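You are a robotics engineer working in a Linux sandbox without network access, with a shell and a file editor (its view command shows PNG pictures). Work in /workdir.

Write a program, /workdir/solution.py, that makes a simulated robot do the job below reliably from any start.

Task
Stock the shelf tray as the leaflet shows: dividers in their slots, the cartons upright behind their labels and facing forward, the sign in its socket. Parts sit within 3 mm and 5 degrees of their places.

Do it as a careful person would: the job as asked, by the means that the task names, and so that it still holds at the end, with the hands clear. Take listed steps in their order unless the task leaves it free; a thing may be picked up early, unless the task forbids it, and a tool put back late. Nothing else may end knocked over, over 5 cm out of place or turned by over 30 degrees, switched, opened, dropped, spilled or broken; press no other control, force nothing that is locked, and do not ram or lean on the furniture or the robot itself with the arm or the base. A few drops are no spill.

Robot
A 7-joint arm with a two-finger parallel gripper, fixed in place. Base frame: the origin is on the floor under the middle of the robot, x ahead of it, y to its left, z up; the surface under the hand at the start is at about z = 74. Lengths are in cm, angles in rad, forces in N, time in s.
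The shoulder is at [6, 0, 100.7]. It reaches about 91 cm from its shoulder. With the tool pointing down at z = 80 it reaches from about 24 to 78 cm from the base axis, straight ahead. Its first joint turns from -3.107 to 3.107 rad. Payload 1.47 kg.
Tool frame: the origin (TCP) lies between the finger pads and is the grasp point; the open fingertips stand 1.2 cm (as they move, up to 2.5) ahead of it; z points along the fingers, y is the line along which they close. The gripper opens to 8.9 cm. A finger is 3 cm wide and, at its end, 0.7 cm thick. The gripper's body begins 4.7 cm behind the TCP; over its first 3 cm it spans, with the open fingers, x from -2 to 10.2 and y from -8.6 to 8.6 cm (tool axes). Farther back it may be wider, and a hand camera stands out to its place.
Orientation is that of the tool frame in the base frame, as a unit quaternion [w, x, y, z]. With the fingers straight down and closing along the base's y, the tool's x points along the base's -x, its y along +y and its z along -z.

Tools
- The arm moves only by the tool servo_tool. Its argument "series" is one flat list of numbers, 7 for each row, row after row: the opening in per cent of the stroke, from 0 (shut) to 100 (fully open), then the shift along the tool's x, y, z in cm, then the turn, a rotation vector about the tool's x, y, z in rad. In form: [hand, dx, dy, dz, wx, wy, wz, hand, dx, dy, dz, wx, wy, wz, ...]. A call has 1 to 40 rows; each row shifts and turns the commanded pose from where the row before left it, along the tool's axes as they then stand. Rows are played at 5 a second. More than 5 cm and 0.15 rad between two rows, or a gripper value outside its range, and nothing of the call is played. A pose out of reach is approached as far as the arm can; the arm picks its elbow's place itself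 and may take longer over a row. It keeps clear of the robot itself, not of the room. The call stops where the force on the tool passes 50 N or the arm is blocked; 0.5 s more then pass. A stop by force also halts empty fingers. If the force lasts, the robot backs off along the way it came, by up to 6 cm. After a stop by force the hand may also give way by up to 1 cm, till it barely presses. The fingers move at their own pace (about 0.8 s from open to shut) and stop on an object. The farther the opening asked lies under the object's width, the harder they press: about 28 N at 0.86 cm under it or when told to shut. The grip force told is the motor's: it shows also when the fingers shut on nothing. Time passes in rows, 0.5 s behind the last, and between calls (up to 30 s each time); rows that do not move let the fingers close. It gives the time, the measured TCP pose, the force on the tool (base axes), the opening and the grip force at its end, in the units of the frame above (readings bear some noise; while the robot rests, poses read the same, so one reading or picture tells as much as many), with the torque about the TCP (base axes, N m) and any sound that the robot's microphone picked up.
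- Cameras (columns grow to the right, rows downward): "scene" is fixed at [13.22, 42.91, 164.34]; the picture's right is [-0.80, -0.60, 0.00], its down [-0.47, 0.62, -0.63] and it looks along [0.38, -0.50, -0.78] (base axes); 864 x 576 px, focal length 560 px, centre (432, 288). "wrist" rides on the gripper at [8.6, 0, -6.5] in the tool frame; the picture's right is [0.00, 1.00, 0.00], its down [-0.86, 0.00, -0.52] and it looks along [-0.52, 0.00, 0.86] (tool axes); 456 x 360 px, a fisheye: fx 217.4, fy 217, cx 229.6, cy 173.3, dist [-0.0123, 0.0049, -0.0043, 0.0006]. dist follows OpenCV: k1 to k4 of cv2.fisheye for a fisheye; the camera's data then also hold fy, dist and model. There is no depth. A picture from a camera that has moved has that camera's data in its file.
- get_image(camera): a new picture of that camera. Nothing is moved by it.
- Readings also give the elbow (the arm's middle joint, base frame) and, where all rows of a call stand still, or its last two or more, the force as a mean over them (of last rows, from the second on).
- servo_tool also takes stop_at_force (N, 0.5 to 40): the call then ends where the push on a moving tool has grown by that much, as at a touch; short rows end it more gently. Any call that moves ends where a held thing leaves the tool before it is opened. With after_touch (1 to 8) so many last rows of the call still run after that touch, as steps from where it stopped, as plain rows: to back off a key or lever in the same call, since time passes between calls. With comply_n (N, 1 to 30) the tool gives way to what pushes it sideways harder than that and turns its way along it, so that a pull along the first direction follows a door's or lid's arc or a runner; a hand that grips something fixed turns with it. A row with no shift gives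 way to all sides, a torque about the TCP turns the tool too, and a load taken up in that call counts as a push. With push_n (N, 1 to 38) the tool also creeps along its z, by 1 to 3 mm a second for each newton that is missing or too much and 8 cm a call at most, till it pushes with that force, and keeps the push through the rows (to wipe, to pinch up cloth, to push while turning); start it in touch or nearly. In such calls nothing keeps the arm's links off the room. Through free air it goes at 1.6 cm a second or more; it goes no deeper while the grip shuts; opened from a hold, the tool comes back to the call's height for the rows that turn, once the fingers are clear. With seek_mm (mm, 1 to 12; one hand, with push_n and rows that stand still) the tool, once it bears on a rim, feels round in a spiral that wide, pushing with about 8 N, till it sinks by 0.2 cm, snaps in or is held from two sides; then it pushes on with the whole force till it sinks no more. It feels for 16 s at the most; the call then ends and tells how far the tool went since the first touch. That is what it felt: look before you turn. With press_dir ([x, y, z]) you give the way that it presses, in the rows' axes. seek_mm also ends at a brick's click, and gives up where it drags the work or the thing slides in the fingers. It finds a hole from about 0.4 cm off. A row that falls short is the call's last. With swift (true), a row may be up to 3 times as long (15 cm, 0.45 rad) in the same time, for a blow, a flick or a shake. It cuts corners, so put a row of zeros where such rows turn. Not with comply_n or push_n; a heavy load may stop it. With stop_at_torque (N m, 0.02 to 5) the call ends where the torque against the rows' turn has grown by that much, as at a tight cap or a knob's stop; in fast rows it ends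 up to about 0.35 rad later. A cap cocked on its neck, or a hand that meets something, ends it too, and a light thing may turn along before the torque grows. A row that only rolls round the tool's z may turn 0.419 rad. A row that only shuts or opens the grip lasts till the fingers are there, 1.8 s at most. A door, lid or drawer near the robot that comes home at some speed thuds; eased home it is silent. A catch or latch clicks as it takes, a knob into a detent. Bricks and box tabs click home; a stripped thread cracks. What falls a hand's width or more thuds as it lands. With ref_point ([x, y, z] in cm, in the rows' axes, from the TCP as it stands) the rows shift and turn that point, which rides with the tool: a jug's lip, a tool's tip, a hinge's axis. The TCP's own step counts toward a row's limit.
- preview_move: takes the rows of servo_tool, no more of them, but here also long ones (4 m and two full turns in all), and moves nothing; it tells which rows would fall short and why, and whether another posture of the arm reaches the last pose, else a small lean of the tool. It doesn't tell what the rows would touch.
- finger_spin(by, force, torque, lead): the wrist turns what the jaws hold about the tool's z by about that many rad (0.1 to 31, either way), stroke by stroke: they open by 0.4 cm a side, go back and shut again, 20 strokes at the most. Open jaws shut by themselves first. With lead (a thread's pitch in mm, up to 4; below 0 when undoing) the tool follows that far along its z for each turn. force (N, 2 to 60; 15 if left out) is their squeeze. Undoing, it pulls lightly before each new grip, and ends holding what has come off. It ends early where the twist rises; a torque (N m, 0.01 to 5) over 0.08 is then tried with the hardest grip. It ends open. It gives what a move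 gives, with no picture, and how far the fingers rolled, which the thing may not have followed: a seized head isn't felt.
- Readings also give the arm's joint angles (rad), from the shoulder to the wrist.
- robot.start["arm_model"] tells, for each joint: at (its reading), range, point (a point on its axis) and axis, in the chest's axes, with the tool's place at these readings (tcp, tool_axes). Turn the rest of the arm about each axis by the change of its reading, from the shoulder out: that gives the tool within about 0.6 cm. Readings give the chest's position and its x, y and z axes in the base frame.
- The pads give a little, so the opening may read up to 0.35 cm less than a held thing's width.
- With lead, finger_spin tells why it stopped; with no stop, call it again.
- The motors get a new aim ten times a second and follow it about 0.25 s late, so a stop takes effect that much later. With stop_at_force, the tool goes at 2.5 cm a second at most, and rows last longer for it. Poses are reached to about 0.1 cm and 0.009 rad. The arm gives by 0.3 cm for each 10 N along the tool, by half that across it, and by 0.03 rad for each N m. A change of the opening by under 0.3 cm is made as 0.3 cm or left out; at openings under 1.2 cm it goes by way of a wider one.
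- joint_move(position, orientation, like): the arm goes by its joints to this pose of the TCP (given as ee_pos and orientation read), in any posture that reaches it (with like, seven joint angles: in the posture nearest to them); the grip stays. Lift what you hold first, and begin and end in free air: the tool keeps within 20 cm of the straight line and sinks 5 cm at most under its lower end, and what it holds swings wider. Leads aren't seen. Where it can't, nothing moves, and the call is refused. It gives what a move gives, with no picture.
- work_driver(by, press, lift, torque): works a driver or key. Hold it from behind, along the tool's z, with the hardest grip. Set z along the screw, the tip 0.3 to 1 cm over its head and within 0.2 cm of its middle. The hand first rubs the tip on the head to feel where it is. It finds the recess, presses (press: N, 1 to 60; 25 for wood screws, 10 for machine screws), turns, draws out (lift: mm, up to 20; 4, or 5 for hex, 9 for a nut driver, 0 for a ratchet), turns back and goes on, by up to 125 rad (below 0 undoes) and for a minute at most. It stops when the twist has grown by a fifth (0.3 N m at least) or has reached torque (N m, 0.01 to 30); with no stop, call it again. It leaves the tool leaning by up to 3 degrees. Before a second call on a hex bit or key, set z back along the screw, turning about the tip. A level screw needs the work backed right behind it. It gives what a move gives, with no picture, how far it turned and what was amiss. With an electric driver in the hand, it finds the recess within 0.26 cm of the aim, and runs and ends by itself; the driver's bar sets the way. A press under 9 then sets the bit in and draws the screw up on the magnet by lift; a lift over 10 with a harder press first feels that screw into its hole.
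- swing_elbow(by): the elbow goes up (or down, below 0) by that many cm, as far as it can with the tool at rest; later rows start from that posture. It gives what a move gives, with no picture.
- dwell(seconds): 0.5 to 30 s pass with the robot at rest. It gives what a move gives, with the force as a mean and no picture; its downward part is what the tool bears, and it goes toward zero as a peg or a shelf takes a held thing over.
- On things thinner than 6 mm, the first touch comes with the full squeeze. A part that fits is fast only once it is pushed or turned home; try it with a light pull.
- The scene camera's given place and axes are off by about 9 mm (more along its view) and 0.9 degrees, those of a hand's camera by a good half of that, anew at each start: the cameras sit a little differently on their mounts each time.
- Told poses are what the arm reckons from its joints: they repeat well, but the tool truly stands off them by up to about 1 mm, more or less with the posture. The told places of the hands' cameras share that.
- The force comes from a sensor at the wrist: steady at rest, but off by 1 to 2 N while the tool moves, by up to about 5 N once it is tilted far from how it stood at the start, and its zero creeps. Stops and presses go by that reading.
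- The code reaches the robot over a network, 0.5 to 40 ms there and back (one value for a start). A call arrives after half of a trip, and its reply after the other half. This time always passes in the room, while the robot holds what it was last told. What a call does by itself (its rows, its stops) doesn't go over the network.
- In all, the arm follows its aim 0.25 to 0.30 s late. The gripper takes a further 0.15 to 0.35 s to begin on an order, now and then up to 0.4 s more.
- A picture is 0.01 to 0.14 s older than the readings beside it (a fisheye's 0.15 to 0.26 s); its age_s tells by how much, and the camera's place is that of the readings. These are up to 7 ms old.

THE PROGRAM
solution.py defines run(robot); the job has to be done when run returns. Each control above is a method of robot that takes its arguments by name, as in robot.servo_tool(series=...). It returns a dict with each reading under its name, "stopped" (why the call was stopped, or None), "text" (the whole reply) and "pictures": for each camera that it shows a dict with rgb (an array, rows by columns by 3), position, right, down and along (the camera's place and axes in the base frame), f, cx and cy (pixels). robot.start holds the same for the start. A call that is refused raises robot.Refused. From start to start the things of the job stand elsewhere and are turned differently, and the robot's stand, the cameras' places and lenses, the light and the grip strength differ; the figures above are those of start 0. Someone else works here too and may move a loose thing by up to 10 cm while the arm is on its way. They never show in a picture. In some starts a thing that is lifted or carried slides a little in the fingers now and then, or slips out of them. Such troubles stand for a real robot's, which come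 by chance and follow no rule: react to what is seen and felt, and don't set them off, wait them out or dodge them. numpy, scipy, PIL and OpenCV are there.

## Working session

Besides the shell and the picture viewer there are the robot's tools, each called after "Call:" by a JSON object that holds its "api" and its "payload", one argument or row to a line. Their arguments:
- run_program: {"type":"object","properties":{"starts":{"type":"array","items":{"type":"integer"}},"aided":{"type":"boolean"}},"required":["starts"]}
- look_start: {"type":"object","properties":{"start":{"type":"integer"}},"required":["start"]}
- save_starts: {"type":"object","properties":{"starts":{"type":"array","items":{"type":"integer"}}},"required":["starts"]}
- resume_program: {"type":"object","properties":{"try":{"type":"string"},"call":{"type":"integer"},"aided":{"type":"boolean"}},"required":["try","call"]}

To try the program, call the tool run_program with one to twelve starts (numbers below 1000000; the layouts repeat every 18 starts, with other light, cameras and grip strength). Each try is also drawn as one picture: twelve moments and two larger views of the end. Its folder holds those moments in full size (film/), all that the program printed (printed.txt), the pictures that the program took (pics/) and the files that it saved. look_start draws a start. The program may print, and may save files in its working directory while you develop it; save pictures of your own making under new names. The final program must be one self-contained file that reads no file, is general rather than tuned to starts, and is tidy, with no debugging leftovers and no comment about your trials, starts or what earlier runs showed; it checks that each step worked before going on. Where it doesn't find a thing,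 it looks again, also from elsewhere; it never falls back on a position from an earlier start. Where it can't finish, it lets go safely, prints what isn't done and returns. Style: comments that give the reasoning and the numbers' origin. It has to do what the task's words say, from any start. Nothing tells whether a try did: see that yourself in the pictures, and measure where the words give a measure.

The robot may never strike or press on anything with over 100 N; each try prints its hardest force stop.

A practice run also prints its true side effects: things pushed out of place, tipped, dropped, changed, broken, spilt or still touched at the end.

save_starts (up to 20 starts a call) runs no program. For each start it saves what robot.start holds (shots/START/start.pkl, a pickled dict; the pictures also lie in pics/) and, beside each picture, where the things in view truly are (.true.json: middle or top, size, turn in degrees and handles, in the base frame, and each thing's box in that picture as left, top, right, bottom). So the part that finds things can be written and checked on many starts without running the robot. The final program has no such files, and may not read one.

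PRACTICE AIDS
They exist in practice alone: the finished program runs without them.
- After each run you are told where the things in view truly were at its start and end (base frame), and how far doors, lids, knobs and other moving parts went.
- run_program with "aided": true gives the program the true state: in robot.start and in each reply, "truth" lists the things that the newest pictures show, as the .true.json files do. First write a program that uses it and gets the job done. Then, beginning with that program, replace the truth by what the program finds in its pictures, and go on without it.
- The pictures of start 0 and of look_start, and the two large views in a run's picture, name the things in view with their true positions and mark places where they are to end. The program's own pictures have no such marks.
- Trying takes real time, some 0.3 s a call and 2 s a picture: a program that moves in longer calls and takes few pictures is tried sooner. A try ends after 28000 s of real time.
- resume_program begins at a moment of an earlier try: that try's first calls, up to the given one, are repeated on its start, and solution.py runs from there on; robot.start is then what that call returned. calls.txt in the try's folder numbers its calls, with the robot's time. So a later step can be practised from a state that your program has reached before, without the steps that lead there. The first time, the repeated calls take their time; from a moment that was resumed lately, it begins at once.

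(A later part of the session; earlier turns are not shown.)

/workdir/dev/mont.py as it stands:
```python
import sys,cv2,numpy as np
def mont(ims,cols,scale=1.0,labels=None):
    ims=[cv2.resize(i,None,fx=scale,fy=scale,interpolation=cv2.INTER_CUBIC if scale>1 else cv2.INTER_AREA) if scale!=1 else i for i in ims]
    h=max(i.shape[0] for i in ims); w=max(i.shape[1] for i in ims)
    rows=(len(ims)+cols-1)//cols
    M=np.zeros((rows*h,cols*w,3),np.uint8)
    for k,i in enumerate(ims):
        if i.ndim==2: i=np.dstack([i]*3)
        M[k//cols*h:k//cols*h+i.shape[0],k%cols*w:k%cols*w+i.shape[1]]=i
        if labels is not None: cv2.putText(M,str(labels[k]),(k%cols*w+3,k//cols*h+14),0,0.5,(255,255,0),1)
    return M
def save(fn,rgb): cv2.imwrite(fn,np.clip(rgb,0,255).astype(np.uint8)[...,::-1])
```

View /workdir/pics/a.png

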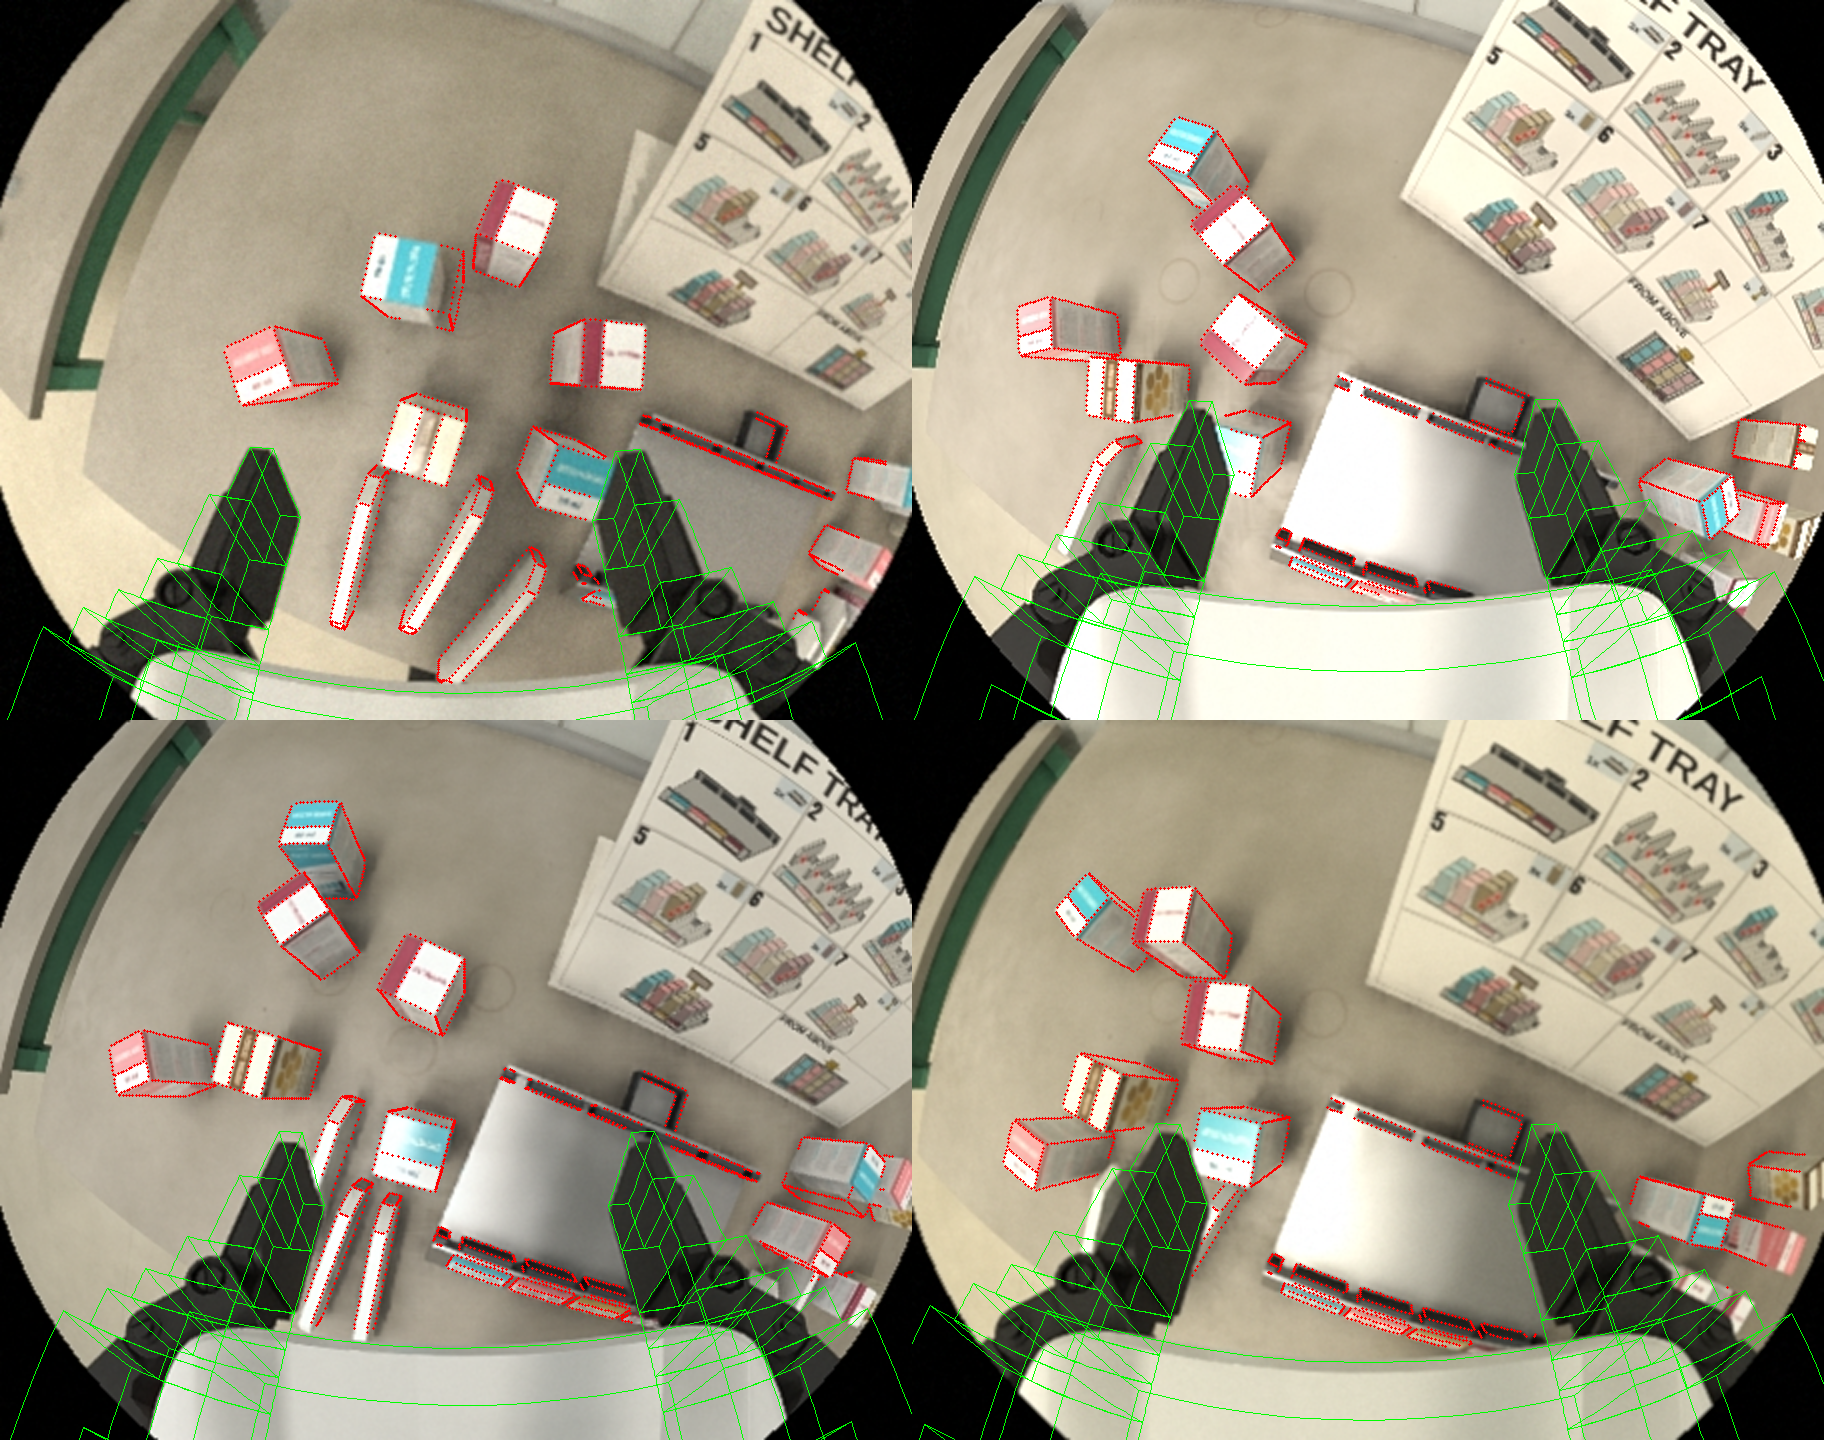

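```bash
cd /workdir; ls -la . src dev runs
```

```text
.:
total 68
drwxr-xr-x  8 agent agent  4096 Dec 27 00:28 .
drwxr-xr-x 22 root  root   4096 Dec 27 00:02 ..
drwxr-xr-x  2 agent agent  4096 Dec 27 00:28 dev
drwxr-xr-x  2 agent agent  4096 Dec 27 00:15 pics
drwxr-xr-x 10 agent agent  4096 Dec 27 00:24 runs
drwxr-xr-x 20 agent agent  4096 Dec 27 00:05 shots
-rw-r--r--  1 agent agent  3778 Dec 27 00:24 solution.py
drwxr-xr-x  2 agent agent  4096 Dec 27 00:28 src
drwxr-xr-x  3 agent agent  4096 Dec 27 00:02 start0
-rw-r--r--  1 agent agent 25710 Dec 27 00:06 truth_all.txt

dev:
total 10788
drwxr-xr-x 2 agent agent     4096 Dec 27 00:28 .
drwxr-xr-x 8 agent agent     4096 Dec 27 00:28 ..
-rw-r--r-- 1 agent agent     1932 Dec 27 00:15 ba.py
-rw-r--r-- 1 agent agent     3508 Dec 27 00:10 base.py
-rw-r--r-- 1 agent agent      176 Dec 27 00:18 cal5.npy
-rw-r--r-- 1 agent agent     1615 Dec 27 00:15 cam.py
-rw-r--r-- 1 agent agent     2203 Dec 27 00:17 cart.py
-rw-r--r-- 1 agent agent     3719 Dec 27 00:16 efit.py
-rw-r--r-- 1 agent agent     1879 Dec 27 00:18 leaf.py
-rw-r--r-- 1 agent agent 10982528 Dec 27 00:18 leafM.npy
-rw-r--r-- 1 agent agent     1125 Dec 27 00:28 lib.py
-rw-r--r-- 1 agent agent      697 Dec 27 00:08 mont.py
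-rw-r--r-- 1 agent agent     1113 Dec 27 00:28 t1.py
-rw-r--r-- 1 agent agent     1034 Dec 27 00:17 tray.pkl
-rw-r--r-- 1 agent agent     2755 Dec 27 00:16 tray.py
-rw-r--r-- 1 agent agent     1034 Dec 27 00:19 tray2.pkl

runs:
total 40
drwxr-xr-x 10 agent agent 4096 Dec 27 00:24 .
drwxr-xr-x  8 agent agent 4096 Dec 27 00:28 ..
drwxr-xr-x  3 agent agent 4096 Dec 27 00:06 002_start15
drwxr-xr-x  4 agent agent 4096 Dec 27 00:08 003_start15
drwxr-xr-x  4 agent agent 4096 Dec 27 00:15 004_start5
drwxr-xr-x  4 agent agent 4096 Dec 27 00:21 005_start5
drwxr-xr-x  4 agent agent 4096 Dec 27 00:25 006_start0
drwxr-xr-x  4 agent agent 4096 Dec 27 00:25 006_start1
drwxr-xr-x  4 agent agent 4096 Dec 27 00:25 006_start2
drwxr-xr-x  4 agent agent 4096 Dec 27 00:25 006_start3

src:
total 40
drwxr-xr-x 2 agent agent  4096 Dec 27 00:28 .
drwxr-xr-x 8 agent agent  4096 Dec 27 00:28 ..
-rw-r--r-- 1 agent agent  3845 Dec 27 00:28 a_geometry.py
-rw-r--r-- 1 agent agent  8925 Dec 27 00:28 b_models.py
-rw-r--r-- 1 agent agent 12811 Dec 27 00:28 c_vision.py
```

```bash
cd /workdir; cat src/a_geometry.py src/b_models.py
```

```text
"""Stock the shelf tray: dividers, then the four rows of cartons, then the sign.

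All seeing is done with the hand camera. Every thing is modelled as a few boxes
with known edges and paint. Paint templates find the things, edge fits give
their poses, and the same boxes are used to keep the hand clear of them.
Lengths are in cm, angles in rad, forces in N; poses are 4x4 matrices.
"""
import itertools

import cv2
import numpy as np
from scipy.ndimage import gaussian_filter1d, maximum_filter
from scipy.optimize import least_squares
from scipy.spatial import ConvexHull
from scipy.spatial.transform import Rotation

TABLE = 74.0  # height of the work surface, from the robot's description
DEG = np.pi / 180
inv = np.linalg.inv


# ---------------------------------------------------------------- geometry

def pose(x=0.0, y=0.0, z=0.0, yaw=0.0, pitch=0.0, roll=0.0):
    T = np.eye(4)
    T[:3, :3] = Rotation.from_euler("ZYX", [yaw, pitch, roll]).as_matrix()
    T[:3, 3] = x, y, z
    return T


def screw(step):
    """The pose for a shift (first three numbers) and a rotation vector."""
    T = np.eye(4)
    T[:3, :3] = cv2.Rodrigues(np.array(step[3:], float))[0]
    T[:3, 3] = step[:3]
    return T


def unscrew(T):
    return np.r_[T[:3, 3], Rotation.from_matrix(T[:3, :3]).as_rotvec()]


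def apply(T, points):
    return np.asarray(points, float) @ T[:3, :3].T + T[:3, 3]


def raised(T, height):
    return pose(z=height) @ T


def heading(T):
    return np.arctan2(T[1, 0], T[0, 0])


def wrap(angle):
    return (angle + np.pi) % (2 * np.pi) - np.pi


def apart(A, B):
    """Distance and angle between two poses."""
    step = unscrew(inv(A) @ B)
    return np.linalg.norm(step[:3]), np.linalg.norm(step[3:])


def box(x0, x1, y0, y1, z0, z1):
    """A set of one box. Its five rows: middle, three axes, half sizes."""
    lo, hi = np.array([x0, y0, z0], float), np.array([x1, y1, z1], float)
    return np.vstack([(lo + hi) / 2, np.eye(3), abs(hi - lo) / 2])[None]


def join(*box_sets):
    return np.concatenate([np.zeros((0, 5, 3)), *box_sets])


def carry_boxes(T, boxes):
    out = boxes.copy()
    out[:, :4] = boxes[:, :4] @ T[:3, :3].T
    out[:, 0] += T[:3, 3]
    return out


def corners(boxes):
    signs = np.array(list(itertools.product((-1, 1), repeat=3)))
    return boxes[:, None, 0] + (signs * boxes[:, None, 4]) @ boxes[:, 1:4]


def gap(A, B, enough=3.0):
    """Least gap between two sets of boxes (below 0: overlap), up to `enough`.

    By separating axes, which never overrates a gap.
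    """
    reach_a, reach_b = (np.einsum("nij,ni->nj", abs(S[:, 1:4]), S[:, 4]) for S in (A, B))
    loose = abs(A[:, None, 0] - B[None, :, 0]) - reach_a[:, None] - reach_b[None]
    i, j = np.nonzero(loose.max(2) < enough)
    if len(i) == 0:
        return enough
    a, b = A[i], B[j]
    cross = np.cross(a[:, 1:4, None], b[:, None, 1:4]).reshape(-1, 9, 3)
    cross /= np.maximum(np.linalg.norm(cross, axis=2, keepdims=True), 1e-6)
    axes = np.concatenate([a[:, 1:4], b[:, 1:4], cross], 1)
    gaps = abs(axes @ (a[:, 0] - b[:, 0])[..., None])
    for s in (a, b):
        gaps -= abs(axes @ s[:, 1:4].transpose(0, 2, 1)) @ s[:, 4, :, None]
    gaps[np.linalg.norm(axes, axis=2) < 0.5] = -np.inf
    return min(enough, gaps.max(1).min())


def screened(points, eye, boxes, grow):
    """Which points do the boxes, grown by so much, hide from the eye?"""
    if len(boxes) == 0 or len(points) == 0:
        return np.zeros(len(points), bool)
    axes, half = boxes[:, 1:4].transpose(0, 2, 1), boxes[:, None, 4] + grow
    start = (points[None] - boxes[:, None, 0]) @ axes
    way = (eye - points)[None] @ axes + 1e-9
    t0, t1 = (-half - start) / way, (half - start) / way
    enter, leave = np.minimum(t0, t1).max(2), np.maximum(t0, t1).min(2)
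    return (np.maximum(enter, 0) < np.minimum(leave, 1)).any(0)


# ------------------------------------------------------------------ models
# Sizes were measured by fitting edges in close pictures. In a thing's own frame
# z is up from its underside, x points to its back and y to the customer's left.

# Paints as RGB ratios to the table's colour, which takes out light and colour cast.
BARE, WHITE, CREAM = (1.0, 1.0, 1.0), (1.55, 1.62, 1.78), (1.6, 1.66, 1.68)
TEAL, PINK, MAROON = (0.65, 1.35, 1.62), (1.6, 1.1, 1.25), (1.0, 0.5, 0.68)
BROWN, YELLOW, DARK = (0.9, 0.78, 0.68), (1.4, 1.25, 0.45), (0.4, 0.45, 0.52)


def outline(*points):
    return [(points[i - 1], points[i]) for i in range(len(points))]


def box_edges(boxes):
    return [(c[i], c[j]) for c in corners(boxes)
            for i in range(8) for j in range(i) if i ^ j in (1, 2, 4)]


class Rest:
    """One way to lie on the table, with the paint that then faces up.

    `T` is the thing's pose over its spot on the table. `paint` lists rectangles
    (x0, x1, y0, y1, colour) in the level plane at `height`, later ones on top.
    """

    def __init__(self, T, height, paint, turn=2 * np.pi):
        self.T, self.height, self.paint, self.turn = T, height, paint, turn
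        spans = np.array([p[:4] for p in paint])
        self.radius = np.hypot(abs(spans[:, :2]).max(), abs(spans[:, 2:]).max()) + 1

    def template(self, x, y):
        """Colour and weight at these points. A rim of table counts half."""
        colour = np.ones(x.shape + (3,), np.float32)
        weight = np.zeros(x.shape, np.float32)
        for grow, share in ((0.8, 0.5), (0.0, 1.0)):
            for x0, x1, y0, y1, paint in self.paint:
                inside = (x > x0 - grow) & (x < x1 + grow) & (y > y0 - grow) & (y < y1 + grow)
                weight[inside] = share
                if not grow:
                    colour[inside] = paint
        return colour, weight


class Kind:
    """The model of one kind of thing; `rests[0]` is its upright stand."""

    def __init__(self, name, count, boxes, edges, rests):
        self.name, self.count, self.boxes, self.rests = name, count, boxes, rests
        self.size = np.ptp(corners(boxes).reshape(-1, 3), axis=0)
        points, ways, lines = [], [], []
        for line, (a, b) in enumerate(np.array(edges, float)):
            length = np.linalg.norm(b - a)
            n = int(np.clip(length / 0.4, 4, 24))
            margin = min(0.15, length / 4)  # corners are rounded off by blur
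            along = margin + (np.arange(n) + 0.5) / n * (length - 2 * margin)
            points += [a + (b - a) * s / length for s in along]
            ways += [(b - a) / length] * n
            lines += [line] * n
        self.points, self.ways, self.lines = np.array(points), np.array(ways), np.array(lines)


def carton_kind(name, width, height, colour, card, field):
    """`field`: the coloured part of the lid, in half widths."""
    w = width / 2
    boxes = box(-w, w, -w, w, 0, height)
    x0, x1, y0, y1 = w * np.array(field)
    lid = outline((x0, y0, height), (x0, y1, height), (x1, y1, height), (x1, y0, height))
    borders = [(a, b) for a, b in lid if abs(np.add(a, b)[:2]).max() < 1.9 * w]
    upright = Rest(pose(), height, [(-w, w, -w, w, card), (x0, x1, y0, y1, colour)])
    return Kind(name, 3, boxes, box_edges(boxes) + borders, [upright])


def divider_kind():
    """A plate of 16.4 x 1.2 x 6 with 2 cm cut off both upper corners."""
    cut = box(-1.414, 1.414, -0.6, 0.6, -1.414, 1.414)
    boxes = join(box(-8.2, 8.2, -0.6, 0.6, 0, 4), box(-6.2, 6.2, -0.6, 0.6, 0, 6),
                 *(carry_boxes(pose(x, 0, 4, pitch=np.pi / 4), cut) for x in (-6.2, 6.2)))
    shape = [(-8.2, 0), (8.2, 0), (8.2, 4), (6.2, 6), (-6.2, 6), (-8.2, 4)]
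    edges = [((x, -0.6, z), (x, 0.6, z)) for x, z in shape]
    for y in (-0.6, 0.6):
        edges += outline(*((x, y, z) for x, z in shape))
    upright = Rest(pose(), 6, [(-7.2, 7.2, -0.6, 0.6, WHITE)], np.pi)
    return Kind("divider", 5, boxes, edges, [upright])


def sign_kind():
    """Foot, post and plate; it is printed alike on both sides."""
    boxes = join(box(-1.8, 1.8, -2.4, 2.4, 0, 2), box(-0.4, 0.4, -0.8, 0.8, 2, 12.1),
                 box(-0.2, 0.2, -5, 5, 12.1, 16.5))
    upright = Rest(pose(), 16.5, [(-0.25, 0.25, -5, 5, YELLOW)], np.pi)
    return Kind("sign", 1, boxes, box_edges(boxes), [upright])


FLOOR = 0.6                            # top of the tray's floor
SLOTS = (12.8, 6.4, 0.0, -6.4, -12.8)  # y of the five slots, each 1.28 wide
ROWS = (9.6, 3.2, -3.2, -9.6)          # y of the rows between them
SOCKET = 10.85                         # x of the socket's middle; it is 3.68 x 4.86


def tray_kind():
    boxes, edges, paint = [box(-8.3, 8.3, -14.6, 14.6, 0, FLOOR)], [], []
    cuts = [14.6, *(y + side for y in SLOTS for side in (0.64, -0.64)), -14.6]
    for s in (-1, 1):  # front and back wall, with the dark blocks that form the slots
        boxes.append(box(s * 8.32, s * 8.67, -14.6, 14.6, 0, 3.16))
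        for y1, y0 in zip(cuts[::2], cuts[1::2]):
            boxes.append(box(s * 7.5, s * 8.32, y0, y1, FLOOR, 3.0))
            paint.append((s * 7.9 - 0.5, s * 7.9 + 0.5, y0, y1, DARK))
            edges += outline((s * 7.5, y0, FLOOR), (s * 7.5, y1, FLOOR),
                             (s * 7.5, y1, 3.0), (s * 7.5, y0, 3.0))
            edges += [((s * 8.32, y, FLOOR), (s * 8.32, y, 3.0)) for y in (y0, y1)]
            edges.append(((s * 8.32, y0 + 0.2, 3.16), (s * 8.32, y1 - 0.2, 3.16)))
    ramp = pose(-10.95, 0, 1.09, pitch=-42 * DEG)  # carries the labels, 3.09 high
    boxes.append(carry_boxes(ramp, box(-0.3, 3.09, -14.6, 14.6, -0.7, 0)))
    for y, colour in zip(ROWS, (TEAL, PINK, YELLOW, MAROON)):
        label = [(0, y - 2.91, 0), (0, y + 2.91, 0), (3.09, y + 2.91, 0), (3.09, y - 2.91, 0)]
        edges += outline(*apply(ramp, label))
        edges.append(apply(ramp, [(1.45, y - 2.6, 0), (1.45, y + 2.6, 0)]))
        paint += [(-9.9, -8.7, y - 2.9, y + 2.9, colour), (-10.8, -9.9, y - 2.7, y + 2.7, WHITE)]
    x0, x1, y = SOCKET - 1.84, SOCKET + 1.84, 2.43
    boxes += [box(x0 - 0.3, x0, -y, y, 0, 2.2), box(x1, x1 + 0.3, -y, y, 0, 2.2),
              box(x0 - 0.3, x1 + 0.3, y, y + 0.3, 0, 2.2), box(x0 - 0.3, x1 + 0.3, -y, -y - 0.3, 0, 2.2)]
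    for rim, z in ((0, FLOOR), (0.3, 2.38)):
        edges += outline((x0 - rim, -y - rim, z), (x1 + rim, -y - rim, z),
                         (x1 + rim, y + rim, z), (x0 - rim, y + rim, z))[:3 if rim else 4]
    return Kind("tray", 1, join(*boxes), edges, [Rest(pose(), 2.8, paint)])


def leaflet_kind():
    """A board of 42 x 30 that leans back by 30 degrees; only an obstacle."""
    lean = pose(pitch=30 * DEG)
    boxes = join(carry_boxes(lean, box(0, 0.5, -21, 21, 0, 30)), box(0.5, 15, -21, 21, 0, 0.5))
    edges = outline(*apply(lean, [(0, -21, 0), (0, 21, 0), (0, 21, 30), (0, -21, 30)]))
    foot = Rest(pose(), 0, [(-2, 0, -21, 21, BARE), (0, 2, -21, 21, CREAM)])
    return Kind("leaflet", 1, boxes, edges, [foot])


TRAY, LEAFLET, DIVIDER, SIGN = tray_kind(), leaflet_kind(), divider_kind(), sign_kind()
CARTONS = (  # in the order of the labels and of the leaflet's steps
    carton_kind("multivitamin carton", 4.5, 11.0, TEAL, WHITE, (-0.23, 1, -1, 1)),
    carton_kind("ascorbic acid carton", 4.4, 11.4, PINK, WHITE, (-0.23, 1, -1, 1)),
    carton_kind("cough syrup carton", 4.7, 10.7, BROWN, CREAM, (-0.31, 0.31, -1, 1)),
    carton_kind("allergy syrup carton", 4.6, 10.7, MAROON, WHITE, (-1, 1, 0.39, 1)))
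COUGH = CARTONS[2]
PARTS = (DIVIDER, *CARTONS, SIGN)


def fingertip(opening):
    """How far the tips stand ahead of the TCP: they swing on 5.5 cm links."""
    return np.sqrt(5.5 ** 2 - (opening / 2 - 0.9) ** 2) - 3.0


def hand_boxes(opening, camera=True):
    """Fingers, linkage, body, wrist and camera in the tool frame."""
    tip, half = fingertip(opening), opening / 2
    steps = ((0, 1.8, 0.7), (1.8, 3.9, 1.2), (3.9, 5.0, 1.8), (5.0, 5.8, 2.5),
             (5.8, 6.8, 3.3), (6.8, 12, 4.3))  # (from, to) behind the tip, thickness
    boxes = [box(-1.5, 1.5, s * half, s * (half + thick), tip - far, tip - near)
             for near, far, thick in steps for s in (-1, 1)]
    boxes += [box(-2, 2, -5, 5, -7.7, -4.7), box(-3.5, 3.5, -5, 5, -11, -7.7),
              box(-7, 5, -5, 5, -30, -11)]
    if camera:
        boxes += [box(6.3, 10.2, -2, 2, -9.5, -4.7), box(2, 9, -1, 1, -14, -8)]
    return join(*boxes)


class Thing:
    def __init__(self, kind, T, rest=None):
        self.kind, self.T, self.rest = kind, T, rest or kind.rests[0]
        self.placed = False

    @property
    def boxes(self):
        return carry_boxes(self.T, self.kind.boxes)

    @property
    def spot(self):
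        """The level frame on the table over which it rests."""
        return self.T @ inv(self.rest.T)

    @property
    def xy(self):
        return self.spot[:2, 3]


def boxes_of(things, but=None):
    return join(*(t.boxes for t in things if t is not but))
```

```bash
cd /workdir; cat src/c_vision.py; cat dev/lib.py dev/t1.py
```

```text
# ------------------------------------------------------------------ vision

def sample(image, uv, how=cv2.INTER_LINEAR):
    flat = uv.reshape(-1, 2).astype(np.float32)
    rows = -(-len(flat) // 1024)  # cv2.remap takes no very long rows
    grid = np.resize(flat, (max(rows, 1), 1024, 2))
    values = cv2.remap(image, grid[..., 0], grid[..., 1], how)
    return values.reshape(-1, *image.shape[2:])[:len(flat)].reshape(uv.shape[:-1] + image.shape[2:])


def level_grid(x0, x1, y0, y1, z, step):
    x, y = np.meshgrid(np.arange(x0, x1, step), np.arange(y0, y1, step), indexing="ij")
    return np.dstack([x, y, np.full_like(x, z)])


def shades(ratio):
    """Brightness, red-green and yellow-blue; hue counts double, as glare spares it."""
    mix = np.array([[1 / 3, 2, 0], [1 / 3, -2, 1.5], [1 / 3, 0, -1.5]], np.float32)
    return ratio @ mix


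class View:
    """A picture of the hand's fisheye camera, with the pose it was taken from."""

    def __init__(self, picture, tool, opening, mount):
        self.picture, self.tool = picture, tool
        self.told = np.eye(4)
        axes = np.array([picture[k] for k in ("right", "down", "along")]).T
        self.told[:3, :3] = Rotation.from_matrix(axes).as_matrix()
        self.told[:3, 3] = picture["position"]
        self.remount(mount)
        self.hand = carry_boxes(tool, hand_boxes(opening, camera=False)[:-1])
        rgb = picture["rgb"].astype(np.float32)
        rows, columns = np.indices(rgb.shape[:2])
        # The image circle ends near 1.07 focal lengths; the rim is dark and soft.
        usable = np.hypot(columns - picture["cx"], rows - picture["cy"]) < 1.02 * picture["f"]
        self.usable = np.pad(usable[5:-5, 5:-5], 5).astype(np.float32)
        # The table fills most of the work area, so the median there is its colour.
        spots = level_grid(28, 80, -60, 60, TABLE, 1.5).reshape(-1, 3)
        seen = sample(rgb, self.project(spots[self.sees(spots)]))
        self.ratio = rgb / np.median(seen if len(seen) > 50 else rgb[usable], axis=0)
        self.shades = shades(self.ratio)

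    def remount(self, mount):
        """`mount`: how the camera truly sits, as a screw from its told pose."""
        camera = self.told @ screw(mount)
        self.eye, self.axes = camera[:3, 3], camera[:3, :3]

    def project(self, points):
        p, local = self.picture, (points - self.eye) @ self.axes
        off = np.hypot(local[..., 0], local[..., 1]) + 1e-9
        angle = np.arctan2(off, local[..., 2])
        bent = angle * np.polyval([*p["dist"][::-1], 1], np.minimum(angle, 1.3) ** 2)
        return local[..., :2] * (bent / off)[..., None] * (p["f"], p["fy"]) + (p["cx"], p["cy"])

    def sees(self, points, others=join()):
        ok = sample(self.usable, self.project(points)) > 0.99
        ok[ok] = ~screened(points[ok], self.eye, join(self.hand, others), 0.15)
        return ok

    def edges_of(self, kind, T, others):
        """The model's edge points in sight: indices, pixels, directions across."""
        points = apply(T, kind.points)
        index = np.flatnonzero(self.sees(points, others))
        index = index[~screened(points[index], self.eye, carry_boxes(T, kind.boxes), -0.02)]
        uv = self.project(points[index])
        way = self.project(points[index] + 0.01 * kind.ways[index] @ T[:3, :3].T) - uv
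        way /= np.linalg.norm(way, axis=1, keepdims=True) + 1e-12
        return index, uv, way[:, ::-1] * (-1, 1)

    def contrast(self, uv, across, reach):
        """Colour change per pixel on lines across edges, in quarter pixel steps."""
        steps = np.arange(-reach - 2, reach + 2.1, 0.25)
        along = across[:, ::-1] * (1, -1)
        lines = uv[:, None] + across[:, None] * steps[:, None]
        colour = sum(sample(self.ratio, lines + k * along[:, None], cv2.INTER_CUBIC)
                     for k in (-1.5, -0.5, 0.5, 1.5))
        return steps, np.linalg.norm(gaussian_filter1d(colour, 2.5, axis=1, order=1), axis=2)

    def snap(self, uv, across, reach):
        """How far across each point a clear edge lies; nan where there is none."""
        steps, change = self.contrast(uv, across, reach)
        left, middle, right = change[:, :-2], change[:, 1:-1], change[:, 2:]
        steps = steps[1:-1]
        # Grain changes the colour by some 0.02 per pixel.
        peaks = middle * ((middle >= left) & (middle > right) & (middle > 0.04) & (abs(steps) <= reach))
        best = (peaks * np.exp(-(steps / reach) ** 2)).argmax(1)
        a, b, c, peak = (v[np.arange(len(uv)), best] for v in (left, middle, right, peaks))
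        shift = steps[best] + 0.125 * (a - c) / np.minimum(a - 2 * b + c, -1e-9)
        return np.where(peak > 0, shift, np.nan)


def gather_edges(view, kind, T, others, reach):
    """Pairs of model points and the picture's edges next to them."""
    index, uv, across = view.edges_of(kind, T, others)
    shift = view.snap(uv, across, reach) if len(index) else np.zeros(0)
    ok = ~np.isnan(shift)
    return kind.points[index[ok]], (uv + across * shift[:, None])[ok], across[ok], len(index)


def fit_edges(kind, place, free, views, others, reaches=(4, 2.5, 1.5)):
    """Fit the pose `place(x)`, x being `free` small numbers, to the pictures.

    Gives the pose and the share of the model's edges that the pictures bear out.
    """
    x = np.zeros(free)
    for reach in reaches:
        found = [gather_edges(v, kind, place(x), others, reach) for v in views]

        def misfit(x, before=x):
            T = place(x)
            off = [((v.project(apply(T, p)) - uv) * across).sum(1)
                   for v, (p, uv, across, _) in zip(views, found)]
            return np.concatenate([*off, x - before])  # the last keeps unseen ways still

        result = least_squares(misfit, x, loss="cauchy", f_scale=reach / 3, max_nfev=8)
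        x = result.x
    borne_out = (abs(result.fun[:-free]) < 0.8).sum()
    return place(x), borne_out / max(sum(f[3] for f in found), 20)


def on_table(thing):
    """Poses near the thing's own that keep it resting: shift and turn (by 10 cm of arc)."""
    spot, rest = thing.spot, thing.rest.T
    return lambda x: spot @ screw([x[0], x[1], 0, 0, 0, x[2] / 10]) @ rest


def best_start(kind, place, starts, views, others, blur):
    """Of many trial poses, the one whose edges best meet those in the pictures."""
    poses = np.array([place(x) for x in starts])
    score = np.zeros(len(poses))
    for view in views:
        index, _, across = view.edges_of(kind, place(0 * starts[0]), others)
        smooth = cv2.GaussianBlur(view.ratio, (0, 0), 1.0)
        gx, gy = (cv2.Sobel(smooth, -1, *d, scale=1 / 8) for d in ((1, 0), (0, 1)))
        tensor = np.dstack([(gx * gx).sum(2), (2 * gx * gy).sum(2), (gy * gy).sum(2)])
        tensor /= tensor[..., :1] + tensor[..., 2:] + 0.04 ** 2  # faint and strong edges alike
        tensor = cv2.GaussianBlur(tensor, (0, 0), blur)
        points = kind.points[index] @ poses[:, :3, :3].transpose(0, 2, 1) + poses[:, None, :3, 3]
        x, y = across.T
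        # Change across the edge counts for it, change along it against.
        facing = np.c_[x * x - y * y, 2 * x * y, y * y - x * x]
        score += (sample(tensor, view.project(points)) * facing).sum((1, 2))
    best = starts[score.argmax()]
    return lambda x: place(best + x)


def likeness(thing, view, others):
    """How well the paint on top matches (1 at best), or None if it can't be seen."""
    rest, r = thing.rest, thing.rest.radius
    grid = level_grid(-r, r, -r, r, rest.height, max(0.2, r / 40)).reshape(-1, 3)
    colour, weight = rest.template(grid[:, 0], grid[:, 1])
    points, wanted, weight = apply(thing.spot, grid[weight > 0]), shades(colour[weight > 0]), weight[weight > 0]
    way = view.eye - points.mean(0)
    if way[2] < 0.55 * np.linalg.norm(way) or np.linalg.norm(way) > 55:
        return None
    ok = view.sees(points, others)
    if weight[ok].sum() < 0.7 * weight.sum():
        return None
    seen, wanted, weight = sample(view.shades, view.project(points[ok])), wanted[ok], weight[ok]
    weight = weight / weight.sum()
    for values in (seen, wanted):
        values[:, 0] -= weight @ values[:, 0]
    return similarity(weight @ (seen * wanted).sum(1), weight @ (seen ** 2).sum(1),
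                      weight @ (wanted ** 2).sum(1))


def similarity(product, seen, wanted):
    """A correlation that also marks down a pattern much fainter than the wanted one."""
    return product / np.sqrt((np.maximum(seen, 0) + 0.1 * wanted) * wanted / 1.1)


def mean_likeness(thing, views, others):
    scores = [s for s in (likeness(thing, v, others) for v in views) if s is not None]
    return np.mean(scores) if scores else None


def candidates(kind, rest, views, count):
    """Likely poses: the paint is sought in the views' mean picture of its plane.

    What lies in that plane comes out sharp there, all else is smeared.
    """
    step = 0.3 if rest.radius < 10 else 0.5
    grid = level_grid(15, 100, -75, 75, TABLE + rest.height, step)
    points = grid.reshape(-1, 3)
    total, weights = np.zeros((len(points), 3)), np.zeros(len(points))
    for view in views:
        way = view.eye - points
        steep = way[:, 2] / np.linalg.norm(way, axis=1)
        ok = steep > 0.55
        ok[ok] = view.sees(points[ok])
        total[ok] += sample(view.shades, view.project(points[ok])) * steep[ok, None] ** 4
        weights[ok] += steep[ok] ** 4
    seen = (total / (weights[:, None] + 1e-9)).reshape(grid.shape).astype(np.float32)
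    unseen = (weights == 0).reshape(grid.shape[:2]).astype(np.float32)
    energy = (seen ** 2).sum(2)
    n = int(rest.radius / step) + 1
    x, y = np.meshgrid(*[np.arange(-n, n + 1) * step] * 2, indexing="ij")
    best, best_yaw = np.zeros(energy.shape), np.zeros(energy.shape)
    for yaw in np.arange(-rest.turn / 2, rest.turn / 2, 2 * step / rest.radius):
        c, s = np.cos(yaw), np.sin(yaw)
        colour, weight = rest.template(c * x + s * y, c * y - s * x)
        weight /= weight.sum()
        wanted = shades(colour)
        wanted[..., 0] -= (weight * wanted[..., 0]).sum()
        product = sum(cv2.filter2D(seen[..., k], -1, weight * wanted[..., k]) for k in range(3))
        spread = cv2.filter2D(energy, -1, weight) - cv2.filter2D(seen[..., 0], -1, weight) ** 2
        score = similarity(product, spread, (weight * (wanted ** 2).sum(2)).sum())
        best_yaw[score > best] = yaw
        best = np.maximum(best, score)
    best[cv2.dilate(unseen, np.ones((9, 9))) > 0] = 0
    i, j = np.nonzero((best == maximum_filter(best, int(3 / step))) & (best > 0.4))
    order = np.argsort(-best[i, j])[:count]
    return [Thing(kind, pose(*grid[a, b, :2], TABLE, best_yaw[a, b]) @ rest.T, rest)
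            for a, b in zip(i[order], j[order])]


def near_views(thing, views, count=4):
    """The nearest views that have the thing in sight."""
    middle = thing.boxes[:, 0].mean(0)
    views = [v for v in views if v.sees(apply(thing.T, thing.kind.points)).mean() > 0.4]
    return sorted(views, key=lambda v: np.linalg.norm(v.eye - middle))[:count]


def settle(thing, views, others, wide=False):
    """Refit a resting thing; gives the share of its edges that are borne out."""
    views = near_views(thing, views)
    if not views:
        return 0.0
    place = on_table(thing)
    if wide:  # the paint leaves a long thing's place along itself open by some 2 cm
        spans = [np.arange(-2.1, 2.2, 0.3) if size > 8 else (-0.3, 0, 0.3) for size in thing.kind.size[:2]]
        starts = np.array(list(itertools.product(*spans, (-0.6, -0.3, 0, 0.3, 0.6))))
        place = best_start(thing.kind, place, starts, views, others, 1.5)
    thing.T, share = fit_edges(thing.kind, place, 3, views, others)
    return share


def calibrate(tray, views, others, mount):
    """Fit the camera's seat on the hand together with the tray's pose.

    The tray stands still while the hand turns, which shows the seat's error;
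    the known table height fixes the part of it along the tool.
    """
    place, x = on_table(tray), np.r_[0, 0, 0, mount]
    doubt = np.array([9, 9, 9, 0.5, 0.5, 0.5, 0.01, 0.01, 0.01])  # told errors: 5 mm, 0.5 degrees
    for reach in (10, 7, 5, 3, 2, 1.5):
        found = [gather_edges(v, TRAY, place(x), others, reach) for v in views]

        def misfit(x):
            T, off = place(x), []
            for view, (p, uv, across, _) in zip(views, found):
                view.remount(x[3:])
                off.append(((view.project(apply(T, p)) - uv) * across).sum(1))
            return np.concatenate([*off, x / doubt])

        x = least_squares(misfit, x, loss="cauchy", f_scale=reach / 3, x_scale=doubt.clip(0, 0.5), max_nfev=12).x
        off = misfit(x)[:-9]
    tray.T = place(x)
    return x[3:], (abs(off) < 0.8).sum() / max(sum(f[3] for f in found), 20)


import sys,pickle,glob,time,json
sys.path.insert(0,'/workdir/dev')
from mont import *
exec(''.join(open(f).read() for f in sorted(glob.glob('/workdir/src/[a-y]_*.py'))))
np.set_printoptions(precision=2,suppress=True,linewidth=170)
def toolT(ee):
    T=np.eye(4); q=ee[1]; T[:3,:3]=Rotation.from_quat([*q[1:],q[0]]).as_matrix(); T[:3,3]=ee[0]; return T
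def oldviews(run):
    L=[p for p in pickle.load(open(f'/workdir/runs/{run}/log.pkl','rb')) if p['cam']=='wrist']
    T={}
    for p in L:
        for t in p.get('truth') or []: T[tuple(t['centre'])]=t
    return [View(p,toolT(p['ee']),p['grip'],np.zeros(6)) for p in L],list(T.values())
def draw(v,things,k=2,hand=False):
    im=cv2.resize(v.picture['rgb'],None,fx=k,fy=k,interpolation=cv2.INTER_CUBIC)
    for t in things:
        _,uv,_=v.edges_of(t.kind,t.T,boxes_of(things,t))
        for u,w in ((uv+.5)*k-.5).round().astype(int): cv2.circle(im,(int(u),int(w)),1,(255,0,0),-1)
    if hand:
        for a,b in box_edges(v.hand):
            uv=((v.project(np.linspace(a,b,12))+.5)*k-.5).round().astype(np.int32); cv2.polylines(im,[uv],False,(0,255,0),1)
    return im
from lib import *
ims=[]
for run in ['006_start0','006_start1','006_start2','006_start3']:
    V,T=oldviews(run); t0=time.time()
    c=candidates(TRAY,TRAY.rests[0],V,3); print(run,[(t.xy,round(heading(t.T)/DEG,1),mean_likeness(t,V,join())) for t in c],time.time()-t0)
    tray=c[0]; m,s=calibrate(tray,near_views(tray,V,7),join(),np.zeros(6)); print(m[:3],m[3:]/DEG,s,tray.xy,heading(tray.T)/DEG,time.time()-t0)
    for v in V: v.remount(m)
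    things=[tray]
    for kind in (LEAFLET,)+PARTS:
        t0=time.time(); c=candidates(kind,kind.rests[0],V,kind.count+3); t1=time.time()-t0; o=[]
        for t in c:
            s=settle(t,V,join(),True); l=mean_likeness(t,V,join()) or 0
            e=[(*(t.xy-q['centre'][:2]),wrap(heading(t.T)-(q['yaw']+90)*DEG)/DEG) for q in T if kind.name in q['name'] and np.linalg.norm(t.xy-q['centre'][:2])<3]
            o.append(f'{l:.2f}/{s:.2f}'+('[%.1f %.1f %.0f]'%e[0] if e else ''))
            if l>.6 and s>.4: things.append(t)
        print('  ',kind.name[:6],f'{t1:.1f} {time.time()-t0:.1f}',*o)
    ims+=[draw(V[3],things,hand=True)]
save('pics/a.png',mont(ims,2))
```

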